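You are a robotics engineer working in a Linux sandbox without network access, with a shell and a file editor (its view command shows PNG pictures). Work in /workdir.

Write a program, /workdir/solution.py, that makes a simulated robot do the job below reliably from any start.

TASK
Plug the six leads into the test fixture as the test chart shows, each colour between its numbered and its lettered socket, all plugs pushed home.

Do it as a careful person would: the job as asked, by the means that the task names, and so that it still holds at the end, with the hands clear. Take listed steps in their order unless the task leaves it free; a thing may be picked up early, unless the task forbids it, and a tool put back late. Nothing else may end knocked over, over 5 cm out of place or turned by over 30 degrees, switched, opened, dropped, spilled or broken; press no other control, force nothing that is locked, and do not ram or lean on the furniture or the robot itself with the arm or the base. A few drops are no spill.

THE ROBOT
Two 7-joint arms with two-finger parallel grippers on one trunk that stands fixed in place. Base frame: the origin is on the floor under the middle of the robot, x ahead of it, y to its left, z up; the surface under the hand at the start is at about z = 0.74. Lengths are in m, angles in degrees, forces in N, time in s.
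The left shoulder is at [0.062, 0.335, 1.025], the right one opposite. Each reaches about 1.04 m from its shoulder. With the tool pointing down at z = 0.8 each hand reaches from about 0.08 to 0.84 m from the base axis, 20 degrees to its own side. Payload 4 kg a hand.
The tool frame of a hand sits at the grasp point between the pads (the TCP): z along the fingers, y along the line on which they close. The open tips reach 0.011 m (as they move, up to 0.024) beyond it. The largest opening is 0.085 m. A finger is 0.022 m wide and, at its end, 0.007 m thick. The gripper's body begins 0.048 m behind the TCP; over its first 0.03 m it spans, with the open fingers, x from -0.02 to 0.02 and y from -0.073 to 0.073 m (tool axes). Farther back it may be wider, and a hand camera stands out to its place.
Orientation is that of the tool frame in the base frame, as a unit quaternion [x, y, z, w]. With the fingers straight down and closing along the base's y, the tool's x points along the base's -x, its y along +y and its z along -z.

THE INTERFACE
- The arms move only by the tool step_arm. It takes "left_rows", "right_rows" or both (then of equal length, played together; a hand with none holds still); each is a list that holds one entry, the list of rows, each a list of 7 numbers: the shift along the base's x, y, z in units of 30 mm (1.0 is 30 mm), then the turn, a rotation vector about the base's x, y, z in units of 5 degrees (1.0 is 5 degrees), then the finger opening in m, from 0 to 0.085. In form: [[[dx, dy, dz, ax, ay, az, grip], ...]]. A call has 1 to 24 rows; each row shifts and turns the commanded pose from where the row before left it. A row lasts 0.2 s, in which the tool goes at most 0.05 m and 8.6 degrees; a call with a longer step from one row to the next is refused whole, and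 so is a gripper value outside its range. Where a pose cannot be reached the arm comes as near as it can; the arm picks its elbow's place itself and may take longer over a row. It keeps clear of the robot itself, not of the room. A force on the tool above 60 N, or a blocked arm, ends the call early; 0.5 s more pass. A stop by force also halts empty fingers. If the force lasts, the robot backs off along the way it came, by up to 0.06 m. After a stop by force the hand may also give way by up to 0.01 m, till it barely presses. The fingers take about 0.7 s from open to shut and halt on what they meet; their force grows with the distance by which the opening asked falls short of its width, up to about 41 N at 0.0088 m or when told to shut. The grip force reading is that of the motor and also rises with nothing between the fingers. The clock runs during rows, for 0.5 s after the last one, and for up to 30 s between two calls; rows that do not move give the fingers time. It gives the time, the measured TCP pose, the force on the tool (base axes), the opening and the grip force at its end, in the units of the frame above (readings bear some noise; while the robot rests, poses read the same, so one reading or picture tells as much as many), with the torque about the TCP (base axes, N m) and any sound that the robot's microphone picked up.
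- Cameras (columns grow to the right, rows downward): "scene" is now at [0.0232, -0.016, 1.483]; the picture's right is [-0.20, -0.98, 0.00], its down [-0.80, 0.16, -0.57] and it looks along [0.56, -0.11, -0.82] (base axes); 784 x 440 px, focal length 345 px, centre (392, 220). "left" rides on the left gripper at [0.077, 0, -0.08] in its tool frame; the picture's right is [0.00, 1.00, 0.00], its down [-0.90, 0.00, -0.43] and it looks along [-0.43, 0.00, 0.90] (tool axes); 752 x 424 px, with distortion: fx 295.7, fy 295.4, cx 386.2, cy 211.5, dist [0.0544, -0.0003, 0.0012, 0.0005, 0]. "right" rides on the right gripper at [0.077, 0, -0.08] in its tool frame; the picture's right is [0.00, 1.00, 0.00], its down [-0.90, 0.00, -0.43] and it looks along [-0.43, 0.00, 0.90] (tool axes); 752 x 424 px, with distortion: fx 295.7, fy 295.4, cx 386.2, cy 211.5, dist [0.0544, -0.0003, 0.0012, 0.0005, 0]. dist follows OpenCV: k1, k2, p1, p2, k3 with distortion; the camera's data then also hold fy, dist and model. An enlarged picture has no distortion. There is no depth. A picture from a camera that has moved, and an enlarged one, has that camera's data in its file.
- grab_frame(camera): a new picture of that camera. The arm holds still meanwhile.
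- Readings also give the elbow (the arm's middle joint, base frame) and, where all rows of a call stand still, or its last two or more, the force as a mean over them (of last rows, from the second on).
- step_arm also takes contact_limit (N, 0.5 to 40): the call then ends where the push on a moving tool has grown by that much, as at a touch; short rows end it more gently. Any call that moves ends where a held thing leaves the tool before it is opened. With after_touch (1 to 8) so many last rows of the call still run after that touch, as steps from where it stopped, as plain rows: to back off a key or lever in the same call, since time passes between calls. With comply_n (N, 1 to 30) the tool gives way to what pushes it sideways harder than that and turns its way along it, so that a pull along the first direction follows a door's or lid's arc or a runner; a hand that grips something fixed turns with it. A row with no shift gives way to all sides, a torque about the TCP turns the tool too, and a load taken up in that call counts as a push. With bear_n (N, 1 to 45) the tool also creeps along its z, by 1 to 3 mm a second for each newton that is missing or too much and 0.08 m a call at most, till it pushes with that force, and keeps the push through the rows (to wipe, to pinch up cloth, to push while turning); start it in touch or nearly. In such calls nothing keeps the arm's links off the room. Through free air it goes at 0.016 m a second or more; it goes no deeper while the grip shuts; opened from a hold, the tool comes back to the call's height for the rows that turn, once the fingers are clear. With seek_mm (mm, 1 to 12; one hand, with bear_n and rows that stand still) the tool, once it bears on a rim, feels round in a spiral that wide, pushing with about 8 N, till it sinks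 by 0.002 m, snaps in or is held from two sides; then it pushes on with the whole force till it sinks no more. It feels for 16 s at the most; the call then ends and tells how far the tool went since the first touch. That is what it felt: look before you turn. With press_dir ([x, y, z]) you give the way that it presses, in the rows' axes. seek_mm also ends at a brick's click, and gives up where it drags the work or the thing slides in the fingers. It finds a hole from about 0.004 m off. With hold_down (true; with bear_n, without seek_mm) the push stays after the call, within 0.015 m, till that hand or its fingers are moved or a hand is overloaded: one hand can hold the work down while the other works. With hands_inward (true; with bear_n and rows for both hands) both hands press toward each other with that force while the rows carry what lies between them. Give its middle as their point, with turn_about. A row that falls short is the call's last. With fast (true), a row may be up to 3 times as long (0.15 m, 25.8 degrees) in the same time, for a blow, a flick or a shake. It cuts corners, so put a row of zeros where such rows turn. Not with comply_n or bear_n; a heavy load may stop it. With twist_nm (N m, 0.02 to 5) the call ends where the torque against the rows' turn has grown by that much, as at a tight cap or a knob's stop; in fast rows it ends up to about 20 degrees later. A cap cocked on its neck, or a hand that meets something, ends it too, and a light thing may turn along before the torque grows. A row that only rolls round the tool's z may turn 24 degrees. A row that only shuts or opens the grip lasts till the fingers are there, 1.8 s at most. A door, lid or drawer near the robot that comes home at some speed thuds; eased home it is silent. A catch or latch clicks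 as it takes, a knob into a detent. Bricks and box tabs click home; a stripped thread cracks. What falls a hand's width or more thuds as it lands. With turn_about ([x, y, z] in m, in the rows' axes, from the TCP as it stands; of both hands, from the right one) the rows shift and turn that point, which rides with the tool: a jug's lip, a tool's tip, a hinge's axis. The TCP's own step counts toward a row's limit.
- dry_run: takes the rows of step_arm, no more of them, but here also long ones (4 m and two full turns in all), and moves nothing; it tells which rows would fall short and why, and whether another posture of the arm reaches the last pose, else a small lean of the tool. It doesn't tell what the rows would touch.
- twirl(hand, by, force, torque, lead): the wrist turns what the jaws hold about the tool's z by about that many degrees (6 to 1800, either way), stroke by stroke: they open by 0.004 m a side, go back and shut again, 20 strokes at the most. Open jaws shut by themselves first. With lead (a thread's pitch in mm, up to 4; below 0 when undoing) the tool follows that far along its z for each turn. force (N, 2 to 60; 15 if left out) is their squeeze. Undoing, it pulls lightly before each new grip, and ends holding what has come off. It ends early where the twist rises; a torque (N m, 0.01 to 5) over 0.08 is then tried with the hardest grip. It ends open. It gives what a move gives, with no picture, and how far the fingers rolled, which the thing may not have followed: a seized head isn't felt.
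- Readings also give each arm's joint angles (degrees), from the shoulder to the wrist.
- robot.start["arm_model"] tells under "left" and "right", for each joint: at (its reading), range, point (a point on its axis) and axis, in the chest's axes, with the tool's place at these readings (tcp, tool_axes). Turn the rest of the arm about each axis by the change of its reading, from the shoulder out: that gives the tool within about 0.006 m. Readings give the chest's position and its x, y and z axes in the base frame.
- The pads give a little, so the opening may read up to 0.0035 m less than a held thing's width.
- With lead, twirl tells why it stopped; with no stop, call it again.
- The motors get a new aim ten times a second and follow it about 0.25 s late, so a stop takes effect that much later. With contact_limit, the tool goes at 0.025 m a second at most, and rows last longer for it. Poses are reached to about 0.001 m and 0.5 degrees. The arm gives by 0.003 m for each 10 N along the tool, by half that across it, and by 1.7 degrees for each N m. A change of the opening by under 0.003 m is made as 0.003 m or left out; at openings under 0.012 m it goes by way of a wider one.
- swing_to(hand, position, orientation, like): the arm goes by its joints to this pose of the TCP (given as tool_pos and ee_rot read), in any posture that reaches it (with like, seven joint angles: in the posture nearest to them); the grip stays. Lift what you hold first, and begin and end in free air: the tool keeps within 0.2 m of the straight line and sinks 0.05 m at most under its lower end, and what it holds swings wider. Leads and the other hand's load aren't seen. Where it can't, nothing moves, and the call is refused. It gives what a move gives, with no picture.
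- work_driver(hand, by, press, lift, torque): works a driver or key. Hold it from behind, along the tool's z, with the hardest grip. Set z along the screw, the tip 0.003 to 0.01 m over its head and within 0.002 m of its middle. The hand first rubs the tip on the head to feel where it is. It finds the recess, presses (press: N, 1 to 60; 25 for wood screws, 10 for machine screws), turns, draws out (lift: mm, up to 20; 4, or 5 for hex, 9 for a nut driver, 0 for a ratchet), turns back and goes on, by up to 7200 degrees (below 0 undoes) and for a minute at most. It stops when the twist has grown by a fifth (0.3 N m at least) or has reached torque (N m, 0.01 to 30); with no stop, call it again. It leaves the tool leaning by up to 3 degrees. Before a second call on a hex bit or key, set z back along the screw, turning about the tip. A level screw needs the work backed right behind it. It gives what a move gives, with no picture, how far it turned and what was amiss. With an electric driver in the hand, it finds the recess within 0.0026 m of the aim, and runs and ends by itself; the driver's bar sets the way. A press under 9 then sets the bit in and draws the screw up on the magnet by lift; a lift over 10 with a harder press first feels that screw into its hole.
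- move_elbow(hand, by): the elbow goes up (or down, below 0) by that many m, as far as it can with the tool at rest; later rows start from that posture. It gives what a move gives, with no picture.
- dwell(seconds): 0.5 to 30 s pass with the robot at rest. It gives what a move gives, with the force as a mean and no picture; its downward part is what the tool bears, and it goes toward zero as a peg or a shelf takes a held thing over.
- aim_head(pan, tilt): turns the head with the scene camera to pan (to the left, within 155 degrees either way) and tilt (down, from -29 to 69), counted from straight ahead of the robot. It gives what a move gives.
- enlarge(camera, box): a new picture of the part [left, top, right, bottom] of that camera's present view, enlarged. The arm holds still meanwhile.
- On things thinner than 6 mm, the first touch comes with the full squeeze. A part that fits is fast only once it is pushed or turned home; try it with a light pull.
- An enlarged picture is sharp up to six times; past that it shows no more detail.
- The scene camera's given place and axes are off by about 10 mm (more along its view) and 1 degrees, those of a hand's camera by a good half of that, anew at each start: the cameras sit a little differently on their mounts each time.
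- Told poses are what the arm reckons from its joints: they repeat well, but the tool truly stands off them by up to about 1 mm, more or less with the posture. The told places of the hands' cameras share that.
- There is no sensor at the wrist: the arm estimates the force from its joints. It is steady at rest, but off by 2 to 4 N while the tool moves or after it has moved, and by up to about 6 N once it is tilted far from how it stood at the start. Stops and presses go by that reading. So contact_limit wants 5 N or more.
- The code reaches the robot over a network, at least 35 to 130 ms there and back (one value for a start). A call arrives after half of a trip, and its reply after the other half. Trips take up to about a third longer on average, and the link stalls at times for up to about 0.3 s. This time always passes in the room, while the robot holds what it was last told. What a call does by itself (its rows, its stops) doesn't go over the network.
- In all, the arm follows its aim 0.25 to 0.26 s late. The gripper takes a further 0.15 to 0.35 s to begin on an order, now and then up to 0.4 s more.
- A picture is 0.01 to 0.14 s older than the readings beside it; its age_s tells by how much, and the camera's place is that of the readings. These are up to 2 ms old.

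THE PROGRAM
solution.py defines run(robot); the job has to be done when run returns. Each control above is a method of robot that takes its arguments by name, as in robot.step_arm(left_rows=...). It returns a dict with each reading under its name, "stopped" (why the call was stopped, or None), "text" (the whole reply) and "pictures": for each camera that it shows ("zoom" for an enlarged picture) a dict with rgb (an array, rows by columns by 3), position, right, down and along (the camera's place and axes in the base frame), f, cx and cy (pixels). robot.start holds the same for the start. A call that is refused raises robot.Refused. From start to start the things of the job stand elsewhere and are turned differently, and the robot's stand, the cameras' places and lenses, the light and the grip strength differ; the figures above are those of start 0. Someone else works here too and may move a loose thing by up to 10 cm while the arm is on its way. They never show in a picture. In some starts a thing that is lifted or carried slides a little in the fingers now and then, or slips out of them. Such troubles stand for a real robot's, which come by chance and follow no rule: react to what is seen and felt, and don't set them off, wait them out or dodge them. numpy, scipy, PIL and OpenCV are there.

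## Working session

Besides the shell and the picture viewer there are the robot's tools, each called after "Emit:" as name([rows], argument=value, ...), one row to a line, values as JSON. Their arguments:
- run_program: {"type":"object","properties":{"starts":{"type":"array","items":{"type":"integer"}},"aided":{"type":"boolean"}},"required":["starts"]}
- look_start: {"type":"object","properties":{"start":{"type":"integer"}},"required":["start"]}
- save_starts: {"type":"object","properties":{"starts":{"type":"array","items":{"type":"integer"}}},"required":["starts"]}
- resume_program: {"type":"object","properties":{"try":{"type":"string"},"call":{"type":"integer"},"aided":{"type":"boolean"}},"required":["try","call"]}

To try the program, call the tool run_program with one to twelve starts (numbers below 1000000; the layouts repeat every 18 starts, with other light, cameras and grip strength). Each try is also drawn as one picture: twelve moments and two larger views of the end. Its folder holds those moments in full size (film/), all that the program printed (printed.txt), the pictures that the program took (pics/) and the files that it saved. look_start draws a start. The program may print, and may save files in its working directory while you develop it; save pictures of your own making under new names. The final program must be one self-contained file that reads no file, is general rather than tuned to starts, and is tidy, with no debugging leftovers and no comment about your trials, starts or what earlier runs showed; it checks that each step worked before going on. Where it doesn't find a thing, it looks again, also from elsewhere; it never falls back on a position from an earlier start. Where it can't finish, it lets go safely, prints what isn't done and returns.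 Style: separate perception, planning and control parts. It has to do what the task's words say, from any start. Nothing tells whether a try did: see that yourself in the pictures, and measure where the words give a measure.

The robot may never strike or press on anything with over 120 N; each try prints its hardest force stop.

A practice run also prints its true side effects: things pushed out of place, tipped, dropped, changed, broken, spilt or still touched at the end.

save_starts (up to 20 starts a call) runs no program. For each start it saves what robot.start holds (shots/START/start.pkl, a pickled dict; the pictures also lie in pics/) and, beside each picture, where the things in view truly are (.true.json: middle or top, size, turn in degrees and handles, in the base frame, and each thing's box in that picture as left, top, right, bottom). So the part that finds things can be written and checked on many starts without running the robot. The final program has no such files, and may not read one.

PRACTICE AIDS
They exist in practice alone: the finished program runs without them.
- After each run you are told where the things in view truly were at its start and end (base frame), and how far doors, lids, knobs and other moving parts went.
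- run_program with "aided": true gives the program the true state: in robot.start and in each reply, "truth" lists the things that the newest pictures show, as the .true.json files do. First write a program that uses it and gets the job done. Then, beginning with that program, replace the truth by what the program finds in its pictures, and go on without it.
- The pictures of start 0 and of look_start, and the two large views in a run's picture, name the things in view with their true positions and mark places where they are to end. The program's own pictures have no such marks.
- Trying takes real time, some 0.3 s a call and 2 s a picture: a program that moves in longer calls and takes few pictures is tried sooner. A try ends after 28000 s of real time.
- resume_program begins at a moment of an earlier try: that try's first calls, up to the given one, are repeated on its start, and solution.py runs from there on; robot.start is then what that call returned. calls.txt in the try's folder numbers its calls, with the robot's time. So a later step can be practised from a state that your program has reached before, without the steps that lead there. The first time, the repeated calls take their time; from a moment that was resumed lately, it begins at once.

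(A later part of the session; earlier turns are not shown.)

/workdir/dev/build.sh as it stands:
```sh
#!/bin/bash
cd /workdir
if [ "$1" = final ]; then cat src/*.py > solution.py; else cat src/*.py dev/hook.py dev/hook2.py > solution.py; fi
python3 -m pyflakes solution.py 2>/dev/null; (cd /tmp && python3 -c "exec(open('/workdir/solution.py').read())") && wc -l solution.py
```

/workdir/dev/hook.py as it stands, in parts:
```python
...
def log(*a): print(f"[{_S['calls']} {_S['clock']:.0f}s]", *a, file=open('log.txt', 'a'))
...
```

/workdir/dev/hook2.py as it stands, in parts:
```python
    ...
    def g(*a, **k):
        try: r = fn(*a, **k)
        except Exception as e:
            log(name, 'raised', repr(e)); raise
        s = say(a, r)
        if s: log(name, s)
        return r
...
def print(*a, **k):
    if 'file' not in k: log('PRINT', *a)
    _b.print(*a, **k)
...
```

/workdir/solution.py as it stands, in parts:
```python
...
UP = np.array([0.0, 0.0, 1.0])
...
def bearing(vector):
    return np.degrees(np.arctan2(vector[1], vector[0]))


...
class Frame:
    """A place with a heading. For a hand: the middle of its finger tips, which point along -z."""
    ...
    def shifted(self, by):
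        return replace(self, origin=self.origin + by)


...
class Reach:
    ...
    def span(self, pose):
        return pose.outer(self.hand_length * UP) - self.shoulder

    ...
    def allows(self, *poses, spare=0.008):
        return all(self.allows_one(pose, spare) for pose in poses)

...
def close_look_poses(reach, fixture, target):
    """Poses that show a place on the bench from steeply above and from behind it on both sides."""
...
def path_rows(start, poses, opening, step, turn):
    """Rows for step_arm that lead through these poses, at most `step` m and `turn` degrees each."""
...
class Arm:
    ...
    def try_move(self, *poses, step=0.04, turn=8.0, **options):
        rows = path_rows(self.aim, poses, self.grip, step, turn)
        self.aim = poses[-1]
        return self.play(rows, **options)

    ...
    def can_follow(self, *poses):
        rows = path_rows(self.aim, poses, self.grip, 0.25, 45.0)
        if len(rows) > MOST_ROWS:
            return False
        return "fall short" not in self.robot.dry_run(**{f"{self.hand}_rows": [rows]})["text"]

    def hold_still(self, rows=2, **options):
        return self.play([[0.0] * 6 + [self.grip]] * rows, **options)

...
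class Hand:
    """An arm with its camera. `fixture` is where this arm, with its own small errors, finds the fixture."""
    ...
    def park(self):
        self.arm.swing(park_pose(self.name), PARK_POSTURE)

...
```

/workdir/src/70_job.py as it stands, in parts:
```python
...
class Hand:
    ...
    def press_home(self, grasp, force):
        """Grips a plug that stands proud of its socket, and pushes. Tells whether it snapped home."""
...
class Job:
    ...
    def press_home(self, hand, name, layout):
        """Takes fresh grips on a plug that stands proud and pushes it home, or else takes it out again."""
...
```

View /workdir/dev/a.png

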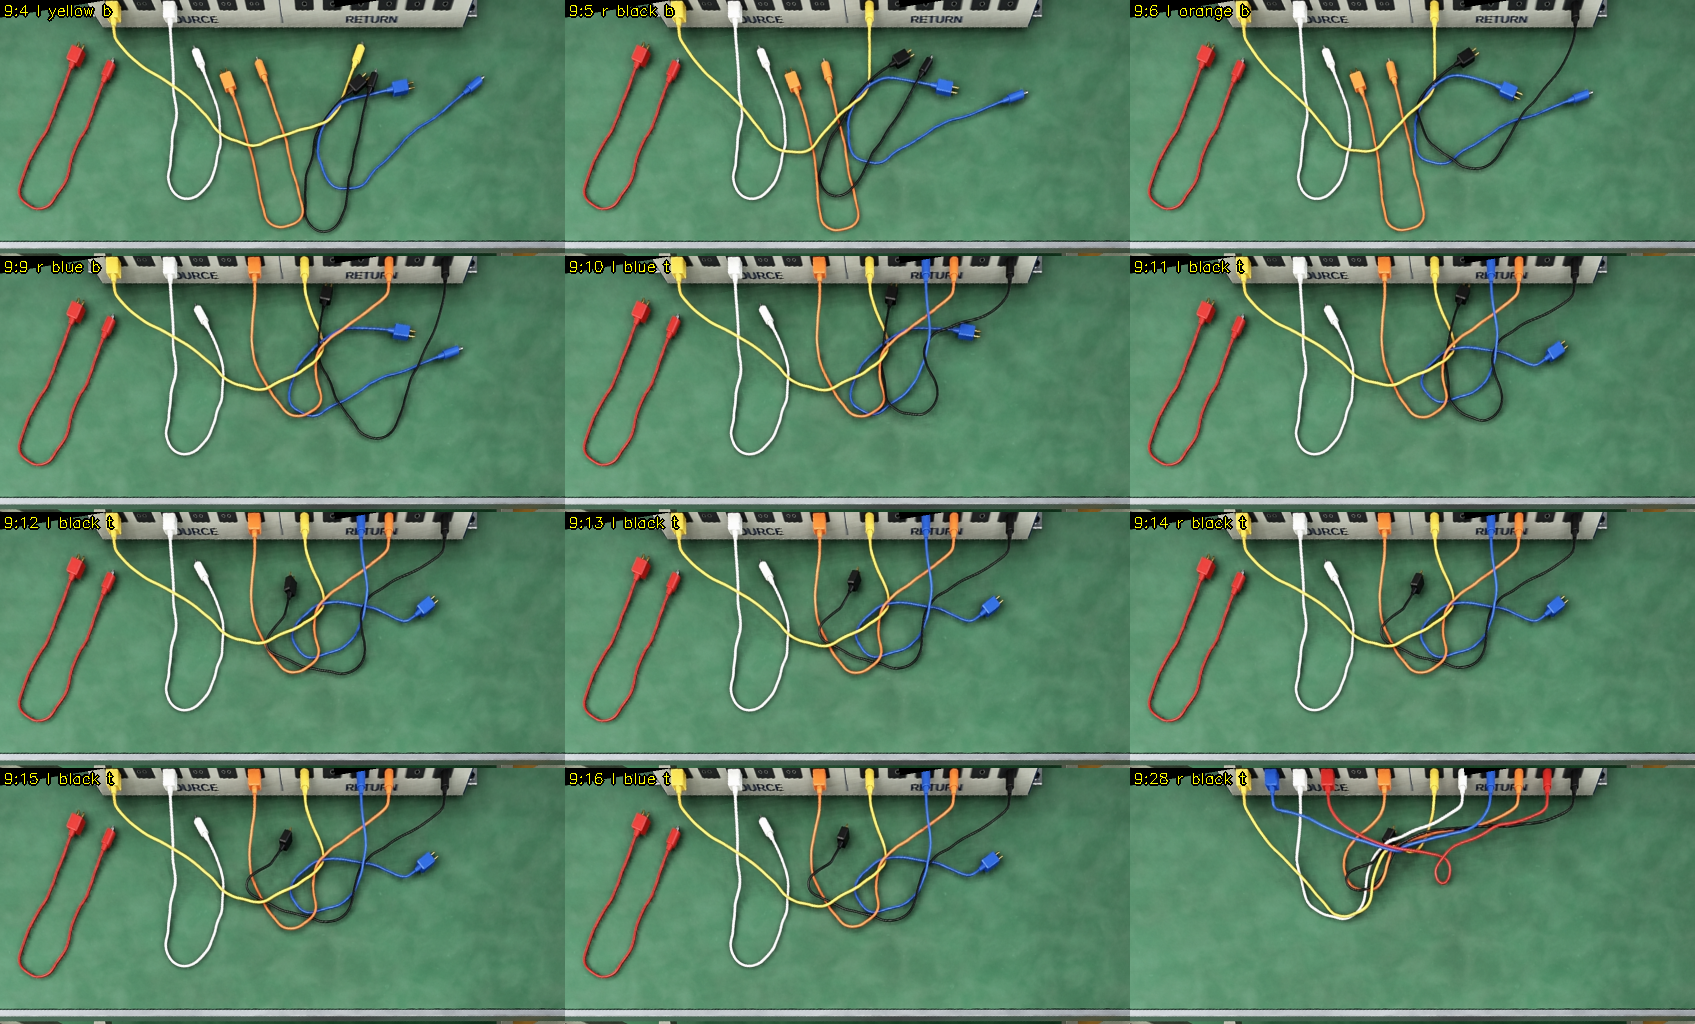

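```bash
cd /workdir
python3 - <<'E'
import glob,re
rows=[]
for f in sorted(glob.glob('/workdir/runs/014*/log.txt')):
    for l in open(f):
        if '=====' in l: w=l.split();cur=(f.split('start')[1].split('/')[0],w[3][0],w[4][:3],w[5][0])
        if '] grasp' in l: g=re.search(r'\((.*?)\)',l).group(1).split();g=(g[0],g[5])
        if '] plug_in' in l and 'raised' not in l:
            t=l.split()[3:]
            n=[i for i,x in enumerate(t) if 'snap' in x]
            rows.append((cur[3],float(t[1].split(',')[0]),cur,g,t[1],n[0] if n else None,t[n[0]-1] if n else '',t[n[0]] if n else ''))
for k in 'bt':
    r=sorted([x for x in rows if x[0]==k],key=lambda x:x[1])
    print(k,len(r),[x[1] for x in r])
    for x in r:
        if x[5] is None or x[5]>5 or x in r[:8]: print('  ',*x[2:])
E
grep -h "took" runs/014*/log.txt | awk '{print $NF}' | sort -n | uniq -c | awk '$2<12 {printf "%s:%s ",$2,$1}'; grep -h "press_home" runs/014*/log.txt | cut -c1-420
```

```text
b 71 [-6.8, -6.6, -6.6, -6.5, -6.5, -6.4, -6.3, -6.3, -6.2, -6.1, -6.1, -6.1, -6.1, -6.0, -6.0, -5.9, -5.8, -5.8, -5.8, -5.7, -5.7, -5.7, -5.6, -5.6, -5.6, -5.5, -5.5, -5.5, -5.5, -5.4, -5.4, -5.4, -5.4, -5.4, -5.4, -5.4, -5.4, -5.3, -5.3, -5.3, -5.3, -5.2, -5.2, -5.2, -5.2, -5.2, -5.1, -5.1, -5.0, -5.0, -5.0, -5.0, -5.0, -4.9, -4.9, -4.9, -4.9, -4.9, -4.8, -4.8, -4.7, -4.6, -4.5, -4.5, -4.4, -4.3, -4.2, -4.2, -4.1, -4.1, -3.6]
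   ('3', 'l', 'ora', 'b') ('-5.0', '12.0') -6.8,0.4,0.5/13N 9 -3.7,0.5,0.2/24N 0.2,0.5,0.2/21N*snap
   ('12', 'r', 'ora', 'b') ('-5.0', '12.0') -6.6,0.1,0.3/13N 9 -3.8,0.4,-0.6/23N -0.0,0.2,-0.4/18N*snap
   ('5', 'r', 'red', 'b') ('-3.0', '26.0') -6.6,-0.2,-1.0/13N None  
   ('13', 'r', 'blu', 'b') ('-5.0', '12.0') -6.5,-0.3,0.2/9N 8 -3.8,-0.5,1.4/19N 0.2,-0.5,0.8/18N*snap
   ('7', 'r', 'yel', 'b') ('-5.0', '12.0') -6.5,0.2,1.0/13N None  
   ('8', 'r', 'ora', 'b') ('-5.0', '12.0') -6.4,-0.4,0.9/10N 5 -4.5,-0.5,-0.1/8N -1.4,-0.6,-0.3/13N*snap
   ('12', 'r', 'red', 'b') ('-3.0', '26.0') -6.3,0.5,-0.5/11N None  
   ('8', 'r', 'bla', 'b') ('-5.0', '12.0') -6.3,-0.6,0.8/12N 9 -4.2,-0.7,1.6/17N -0.3,-0.5,1.4/18N*snap
   ('3', 'l', 'blu', 'b') ('-5.0', '12.0') -6.2,0.5,-0.7/13N None  
   ('13', 'r', 'red', 'b') ('-5.0', '12.0') -6.1,0.1,0.5/10N 16 -3.1,-0.2,-1.9/19N 0.6,-0.0,-1.9/16N*snap
   ('2', 'l', 'whi', 'b') ('-4.0', '19.0') -6.1,0.1,-0.0/10N 6 -4.0,-0.1,-0.4/19N 0.4,0.1,-0.3/15N*snap
   ('3', 'r', 'bla', 'b') ('-4.0', '19.0') -5.9,0.0,0.0/12N 6 -4.1,-0.3,-0.3/20N -0.1,-0.1,-0.5/18N*snap
   ('4', 'r', 'ora', 'b') ('-5.0', '12.0') -5.7,0.1,0.1/10N 6 -3.7,0.1,0.0/18N 0.8,0.1,-0.3/16N*snap
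   ('7', 'r', 'red', 'b') ('-3.0', '26.0') -5.6,0.2,-0.4/11N 7 -3.9,0.1,-0.3/19N 0.9,-0.0,-0.9/19N*snap
   ('0', 'r', 'bla', 'b') ('-5.0', '12.0') -5.1,0.6,0.1/11N 6 -2.8,0.3,-0.6/22N 1.2,0.2,-1.0/17N*snap
   ('1', 'r', 'bla', 'b') ('-5.0', '12.0') -5.0,0.4,0.3/10N 6 -1.4,0.3,0.3/13N 0.6,0.3,0.3/19N*snap
t 67 [-10.5, -10.2, -9.3, -8.6, -8.5, -8.4, -8.3, -8.2, -8.2, -7.8, -7.8, -7.7, -7.6, -7.6, -7.5, -7.5, -7.5, -7.4, -7.4, -7.3, -7.3, -7.1, -7.0, -6.9, -6.8, -6.7, -6.7, -6.7, -6.7, -6.7, -6.6, -6.5, -6.5, -6.5, -6.5, -6.5, -6.5, -6.4, -6.4, -6.3, -6.3, -6.3, -6.3, -6.1, -6.1, -6.0, -6.0, -6.0, -6.0, -5.9, -5.9, -5.9, -5.9, -5.7, -5.7, -5.7, -5.7, -5.7, -5.7, -5.5, -5.5, -5.4, -5.3, -5.1, -5.0, -5.0, -4.8]
   ('9', 'l', 'blu', 't') ('-5.0', '12.0') -10.5,0.6,-1.9/14N 16 -5.2,0.2,-0.9/30N -1.0,0.1,-0.9/30N*snap
   ('4', 'l', 'yel', 't') ('-5.0', '12.0') -10.2,0.1,-0.4/12N 11 -3.9,0.8,0.6/17N 0.3,0.7,0.7/18N*snap
   ('10', 'r', 'bla', 't') ('-5.0', '12.0') -9.3,0.5,-0.0/10N 6 -2.2,-0.1,1.1/12N 1.1,0.3,1.0/13N*snap
   ('9', 'r', 'red', 't') ('-4.0', '19.0') -8.6,1.3,0.6/10N 10 -4.7,1.0,0.9/25N -0.5,1.1,0.7/27N*snap
   ('4', 'l', 'bla', 't') ('-5.0', '12.0') -8.5,-0.2,-0.2/11N 12 -7.1,0.2,-0.2/16N -3.0,0.2,-0.5/17N*snap
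   ('2', 'r', 'bla', 't') ('-5.0', '12.0') -8.4,0.6,0.1/8N 13 -3.8,0.3,0.6/28N 0.1,0.4,0.3/23N*snap
   ('8', 'l', 'whi', 't') ('-5.0', '12.0') -8.3,-0.4,-0.2/9N 12 -4.9,-0.1,-0.3/23N -0.7,-0.3,-0.3/22N*snap
   ('0', 'r', 'bla', 't') ('-5.0', '12.0') -8.2,0.5,0.3/11N 11 -4.4,0.9,0.6/20N -0.6,0.9,0.4/21N*snap
   ('4', 'l', 'ora', 't') ('-5.0', '12.0') -8.2,0.1,0.1/10N 10 -5.2,-0.0,0.3/22N -0.5,-0.1,0.2/23N*snap
   ('13', 'l', 'ora', 't') ('-5.0', '12.0') -7.8,0.1,0.8/9N 26 -3.4,0.3,-0.3/24N -0.8,0.1,-0.4/26N*snap
   ('4', 'r', 'red', 't') ('-5.0', '12.0') -7.8,0.7,0.1/9N 21 -3.8,0.7,0.6/29N 0.5,0.5,-0.0/27N*snap
   ('5', 'l', 'ora', 't') ('-5.0', '12.0') -7.7,-0.4,-0.8/9N 9 -4.2,-0.1,-0.3/24N -0.1,-0.2,-0.1/26N*snap
   ('13', 'r', 'blu', 't') ('-5.0', '12.0') -7.6,0.5,0.5/9N 10 -3.6,0.2,0.3/22N 1.5,0.1,-0.2/23N*snap
   ('2', 'l', 'ora', 't') ('-5.0', '12.0') -7.6,0.4,0.6/8N 9 -3.9,0.3,0.5/27N 0.3,0.3,0.3/24N*snap
   ('10', 'l', 'whi', 't') ('-5.0', '12.0') -7.5,0.3,0.1/9N 8 -4.3,-0.2,0.2/18N 0.5,-0.1,0.2/19N*snap
   ('12', 'r', 'blu', 't') ('-3.0', '26.0') -7.5,0.2,-0.5/10N 35 -1.9,-0.0,-0.5/24N 1.5,-0.2,-0.7/27N*snap
   ('7', 'r', 'bla', 't') ('-4.0', '19.0') -7.5,0.0,0.6/11N 8 -5.0,0.2,0.5/21N -0.9,0.2,-0.0/22N*snap
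   ('2', 'l', 'yel', 't') ('-5.0', '12.0') -7.4,0.3,0.2/9N 8 -5.4,0.3,0.4/20N -1.0,0.2,0.2/20N*snap
   ('8', 'r', 'blu', 't') ('-5.0', '12.0') -7.4,0.2,-1.1/8N None  
   ('5', 'r', 'red', 't') ('-5.0', '12.0') -7.3,0.2,-0.2/8N 9 -3.5,0.2,0.2/21N 0.6,0.2,0.3/22N*snap
   ('0', 'l', 'red', 't') ('-5.0', '12.0') -7.1,-0.0,-0.1/11N 8 -3.8,-0.0,0.0/22N 0.1,-0.0,0.1/22N*snap
   ('8', 'r', 'ora', 't') ('-5.0', '12.0') -7.0,-0.1,0.2/9N 7 -3.7,-0.1,0.4/21N 0.8,0.0,0.2/19N*snap
   ('7', 'l', 'ora', 't') ('-4.0', '19.0') -6.7,-0.2,0.2/9N 8 -4.6,-0.1,0.6/23N -0.5,-0.2,0.4/22N*snap
   ('8', 'l', 'red', 't') ('-5.0', '12.0') -6.7,0.1,-0.3/9N 7 -5.0,0.1,-0.3/21N -0.7,0.2,0.0/20N*snap
   ('9', 'l', 'whi', 't') ('-5.0', '12.0') -6.7,0.3,0.1/9N 8 -4.3,0.1,0.2/18N -0.6,0.2,0.0/20N*snap
   ('12', 'l', 'ora', 't') ('-5.0', '12.0') -6.6,0.0,0.3/9N 8 -2.9,0.2,0.5/21N 1.2,-0.0,0.5/22N*snap
   ('0', 'r', 'yel', 't') ('-3.0', '26.0') -6.5,0.7,1.0/8N 8 -4.1,0.8,0.9/21N 0.2,0.6,0.9/20N*snap
   ('5', 'l', 'whi', 't') ('-5.0', '12.0') -6.5,-0.3,0.8/9N 8 -4.3,-0.5,0.8/21N 0.0,-0.1,0.6/20N*snap
   ('9', 'l', 'ora', 't') ('-5.0', '12.0') -6.5,0.5,0.1/8N 8 -4.3,0.6,0.3/18N 0.2,0.4,0.4/19N*snap
   ('10', 'r', 'blu', 't') ('-5.0', '12.0') -6.3,0.6,0.4/6N 10 -2.3,0.6,1.1/25N 1.8,0.6,0.5/22N*snap
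   ('2', 'l', 'red', 't') ('-5.0', '12.0') -6.0,0.2,0.1/8N 7 -4.4,0.2,0.0/23N 0.3,0.1,0.0/18N*snap
   ('0', 'l', 'ora', 't') ('-5.0', '12.0') -5.7,-0.1,0.8/10N 6 -3.5,-0.1,1.0/17N -0.1,-0.1,0.9/20N*snap
   ('1', 'l', 'red', 't') ('-5.0', '12.0') -5.7,-0.2,-0.3/9N 8 -3.4,0.1,0.1/22N 0.3,-0.2,-0.1/21N*snap
1.5:1 2.2:1 2.4:1 2.8:1 2.9:3 3.1:2 3.2:2 3.3:1 3.6:1 7.7:1 [902 1432s] press_home -6.5,0.4,-0.3/0N -6.4,0.5,-0.1/0N -6.3,0.4,-1.1/9N -6.0,0.8,-2.6/16N -5.7,1.0,-3.7/23N -5.6,1.0,-4.7/24N -5.8,-0.6,3.8/1N -5.9,-0.9,3.4/12N -4.8,-0.9,2.5/18N -1.1,-0.4,1.7/18N*snap -1.1,-0.2,3.0/0N -1.1,-0.2,3.0/0N
[825 1516s] press_home -6.8,-0.4,-0.5/2N -6.5,-0.1,-0.1/2N -6.5,-0.7,-0.4/13N -6.4,-1.2,-0.9/16N -6.1,-1.8,-1.7/22N -6.1,-2.4,-2.5/24N -6.1,-2.4,-2.6/26N -6.6,1.5,3.0/-0N -6.6,1.5,3.0/12N -6.3,1.4,2.6/18N -2.3,0.5,1.5/18N*snap -2.4,1.0,3.0/0N -2.4,1.0,3.0/1N
[938 1626s] press_home -6.3,-0.5,0.1/2N -6.2,-0.4,0.5/2N -6.0,-0.3,-0.6/13N -6.2,-0.4,-1.3/19N -6.0,-0.2,-2.6/23N -5.8,-0.3,-3.4/24N -5.6,-0.1,-4.1/27N -5.2,0.4,4.8/1N -2.7,0.4,5.0/9N -2.8,0.5,4.8/16N -2.5,0.3,4.0/22N -2.8,0.3,2.4/28N -2.7,0.6,-0.9/31N -2.7,0.6,-0.9/31N -2.7,0.5,-0.9/32N -2.8,0.5,-1.0/32N -3.5,-0.2,3.3/4N -3.4,-0.1,3.4/14N -3.3,-0.3,2.5/21N -3.2,-0.1,-0.6/26N -3.1,-0.1,-3.7/31N -2.8,-0.3,-4.5/31N -2.
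[945 1634s] press_home -5.5,-0.4,-0.4/1N -5.5,-0.5,-0.3/1N -5.5,-0.5,-0.3/1N
[351 586s] press_home -5.4,-0.4,-0.0/0N -6.2,-0.6,0.2/-0N -6.1,1.4,-2.0/10N -5.6,2.2,-2.8/16N -5.5,2.7,-3.8/22N -5.3,3.2,-4.7/25N -5.9,-2.3,2.2/2N -6.1,-2.4,2.8/13N -5.4,-1.5,2.5/18N -1.1,-0.3,0.0/17N*snap -0.9,-1.3,2.6/0N -0.9,-1.3,2.6/0N
[464 807s] press_home -6.1,-0.4,0.2/1N -6.2,-0.3,0.4/1N -5.7,0.5,-1.1/12N -5.7,0.8,-1.6/17N -5.9,1.2,-2.0/22N -5.8,2.2,-2.8/28N -5.6,2.2,-2.8/31N -6.3,-2.1,3.5/2N -6.0,-1.8,3.3/12N -5.8,-0.4,1.2/16N -5.7,0.2,0.2/21N -1.8,0.1,0.9/22N*snap -2.3,-0.9,3.0/0N -2.4,-1.0,3.2/0N
```

```bash
cd /workdir && cp -r src dev/src_v3
cat > dev/x_reach.py <<'E'

def run(robot):
    f=open('log.txt','w')
    h=Hand(robot,'left'); r=Hand(robot,'right'); r.park()
    fx=Frame(np.array([0.725,0.0,0.79]))
    for t in [(0.439,-0.189),(0.47,-0.2),(0.55,-0.1),(0.6,0.1),(0.56,0.46),(0.45,0.3),(0.3,0.05),(0.265,0.14),(0.4,-0.06)]:
        h.park()
        t=np.r_[t,0.747]
        for pose in close_look_poses(h.reach,fx,t):
            ok=h.arm.try_move(pose); h.arm.hold_still(1)
        print('T',t,ok,np.round(h.arm.joints),'len',round(np.linalg.norm(h.reach.span(pose)),3),file=f)
        az=bearing(t-h.reach.shoulder); out=[]
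        for d in (0,-10,-15,-20,-25,-30,-40):
            g=Frame(t,az+d,12.0); up=g.shifted(0.08*UP)
            path=[replace(up,origin=np.r_[t[:2],max(up.origin[2],h.arm.aim.origin[2])]),up,g]
            res=[]
            for st,tn in ((0.25,45.0),(0.04,8.0)):
                rows=path_rows(h.arm.aim,path,0.03,st,tn)[:24]
                x=robot.dry_run(left_rows=[rows])['text']
                res.append('ok' if 'fall short' not in x else x[x.index('('):].split('\n')[0].replace('(1 is at the shoulder)','')[:75])
            print('  ',d,round(az+d),'model',h.reach.allows(g,up),res,file=f)
    f.close()
E
cat src/*.py dev/x_reach.py > solution.py
```

```text
(no output)
```

Emit:
run_program(starts=[0], aided=true)

```text
start 0: the program ran to its end; ended at 128 s after 190 calls; force stops 0; side effects: none; picture: runs/015_start0/film.png
truly, at the start (base frame, m): red test lead middle [0.412, 0.153, 0.742]; red two-pin plug middle [0.555, 0.213, 0.746], turned -78.0 degrees; red barrel plug middle [0.566, 0.154, 0.746], turned -78.0 degrees; white test lead middle [0.445, 0.043, 0.744]; white two-pin plug middle [0.597, 0.088, 0.746], turned -86.0 degrees; white barrel plug middle [0.597, 0.028, 0.747], turned -84.0 degrees; orange test lead middle [0.504, -0.007, 0.743]; orange two-pin plug middle [0.657, -0.025, 0.746], turned -103.0 degrees; orange barrel plug middle [0.64, -0.082, 0.746], turned -108.0 degrees; yellow test lead middle [0.515, -0.246, 0.743]; yellow two-pin plug middle [0.642, -0.156, 0.746], turned -66.0 degrees; yellow barrel plug middle [0.666, -0.212, 0.746], turned -66.0 degrees; black test lead middle [0.395, -0.239, 0.741]; black two-pin plug middle [0.537, -0.177, 0.746], turned -77.0 degrees; black barrel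 plug middle [0.55, -0.236, 0.746], turned -77.0 degrees; blue test lead middle [0.515, -0.369, 0.743]
truly, at the end (base frame, m): red test lead middle [0.412, 0.153, 0.742]; red two-pin plug middle [0.555, 0.213, 0.746], turned -78.0 degrees; red barrel plug middle [0.566, 0.154, 0.746], turned -78.0 degrees; white test lead middle [0.445, 0.043, 0.744]; white two-pin plug middle [0.597, 0.088, 0.746], turned -86.0 degrees; white barrel plug middle [0.597, 0.028, 0.747], turned -84.0 degrees; orange test lead middle [0.504, -0.007, 0.743]; orange two-pin plug middle [0.657, -0.025, 0.746], turned -103.0 degrees; orange barrel plug middle [0.64, -0.082, 0.746], turned -108.0 degrees; yellow test lead middle [0.515, -0.246, 0.743]; yellow two-pin plug middle [0.642, -0.156, 0.746], turned -66.0 degrees; yellow barrel plug middle [0.666, -0.212, 0.746], turned -66.0 degrees; black test lead middle [0.395, -0.239, 0.741]; black two-pin plug middle [0.537, -0.177, 0.746], turned -77.0 degrees; black barrel plug middle [0.55, -0.236, 0.746], turned -77.0 degrees; blue test lead middle [0.515, -0.369, 0.743]
```

```bash
cd /workdir && dev/build.sh; sed 's/ at its end//g; s/short by //g; s/; another posture[^'"'"']*//g; s/ degrees//g' runs/015_start0/log.txt | grep -v "model True \['ok', 'ok'\]"; python3 -c "
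import pickle;s=pickle.load(open('shots/0/start.pkl','rb'));m=s['arm_model']['left'];print(m)"
```

```text
1839 solution.py
T [ 0.439 -0.189  0.747] True [ 54.  57. -21.  49.  28.  75.  97.] len 0.67
   -20 -74 model False ['ok', 'ok']
   -25 -79 model False ['ok', 'ok']
   -30 -84 model False ['ok', 'ok']
   -40 -94 model False ['(row 3: joint 7 ; 0.003 m and 7.0; another post', '(row 14: joint 7 ; 0.003 m and 7.0; another pos']
T [ 0.47  -0.2    0.747] True [ 54.  61. -19.  41.  27.  78. 101.] len 0.694
   -15 -68 model False ['ok', 'ok']
   -20 -73 model False ['ok', 'ok']
   -25 -78 model False ['ok', 'ok']
   -30 -83 model False ['ok', 'ok']
   -40 -93 model False ['(row 3: joint 7 ; 0.005 m and 11.0; another pos', '(row 12: joint 7 ; 0.001 m and 3.0; another pos']
T [ 0.55  -0.1    0.747] True [ 43.  55. -17.  54.  24.  70. 110.] len 0.658
   -20 -62 model False ['ok', 'ok']
   -25 -67 model False ['ok', 'ok']
   -30 -72 model False ['ok', 'ok']
   -40 -82 model False ['(row 3: joint 7 ; 0.003 m and 8.0; another post', '(row 12: joint 7 ; 0.003 m and 8.0; another pos']
T [0.6   0.1   0.747] True [ 23.  42. -15.  79.  20.  54. 125.] len 0.567
   -25 -49 model False ['ok', 'ok']
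   -30 -54 model False ['ok', 'ok']
   -40 -64 model False ['ok', 'ok']
T [0.56  0.46  0.747] True [-36.  36. -40. 103.  35.  44. 150.] len 0.456
   -25 -11 model False ['ok', 'ok']
   -30 -16 model False ['ok', 'ok']
   -40 -26 model False ['ok', 'ok']
T [0.45  0.3   0.747] True [  1.  20. -17. 123.  20.  31. 137.] len 0.36
   -25 -30 model False ['ok', 'ok']
   -30 -35 model False ['ok', 'ok']
   -40 -45 model False ['ok', 'ok']
T [0.3   0.05  0.747] True [ 43.  26. -27. 114.  31.  44.  80.] len 0.406
   -25 -75 model False ['ok', 'ok']
   -30 -80 model False ['ok', 'ok']
   -40 -90 model False ['ok', 'ok']
T [0.265 0.14  0.747] True [ 36.  18. -29. 128.  28.  37.  85.] len 0.338
   0 -44 model False ['(row 4: joint 4 ; 0.058 m and 0.0; no clear pos', '(row 9: joint 4 ; 0.018 m and 0.0; no clear pos']
   -10 -54 model False ['(row 4: joint 4 ; 0.056 m and 0.0; no clear pos', '(row 11: joint 4 ; 0.041 m and 0.0; no clear po']
   -15 -59 model False ['(row 4: joint 4 ; 0.041 m and 0.0; no clear pos', '(row 11: joint 4 ; 0.008 m and 0.0; no clear po']
   -20 -64 model False ['(row 4: joint 4 ; 0.031 m and 0.0; no clear pos', '(row 13: joint 4 ; 0.031 m and 0.0; no clear po']
   -25 -69 model False ['(row 4: joint 4 ; 0.021 m and 0.0; no clear pos', '(row 13: joint 4 ; 0.021 m and 0.0; no clear po']
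   -30 -74 model False ['(row 4: joint 4 ; 0.011 m and 0.0; no clear pos', '(row 14: joint 4 ; 0.011 m and 0.0; no clear po']
   -40 -84 model False ['ok', 'ok']
T [ 0.4   -0.06   0.747] True [ 46.  40. -21.  86.  28.  56.  91.] len 0.542
   -25 -74 model False ['ok', 'ok']
   -30 -79 model False ['ok', 'ok']
   -40 -89 model False ['ok', 'ok']
{'at': [22.93, 23.47, -16.58, 73.16, 6.61, 84.2, 141.23], 'range': [[-175.0, 175.0], [-126.0, 126.0], [-175.0, 175.0], [2.0, 145.0], [-175.0, 175.0], [-117.0, 117.0], [-175.0, 175.0]], 'point': [[0.06, 0.33, -0.1284], [0.0621, 0.3349, 0.0], [0.1417, 0.3082, 0.193], [0.215, 0.2705, 0.3867], [0.3726, 0.1354, 0.3666], [0.4545, 0.0692, 0.3561], [0.4547, 0.069, 0.1886]], 'axis': [[0.0, 0.0, -1.0], [0.3897, 0.921, 0.0], [0.3668, -0.1552, 0.9173], [0.6145, 0.7807, -0.1136], [0.7748, -0.6243, -0.0996], [0.6275, 0.7786, 0.0009], [0.0017, -0.0003, -1.0]], 'slides': [False, False, False, False, False, False, False], 'tcp': [0.455, 0.0689, 0.0466], 'tool_axes': [[-1.0, 0.0017, -0.0017], [0.0017, 1.0, -0.0003], [0.0017, -0.0003, -1.0]]}
```

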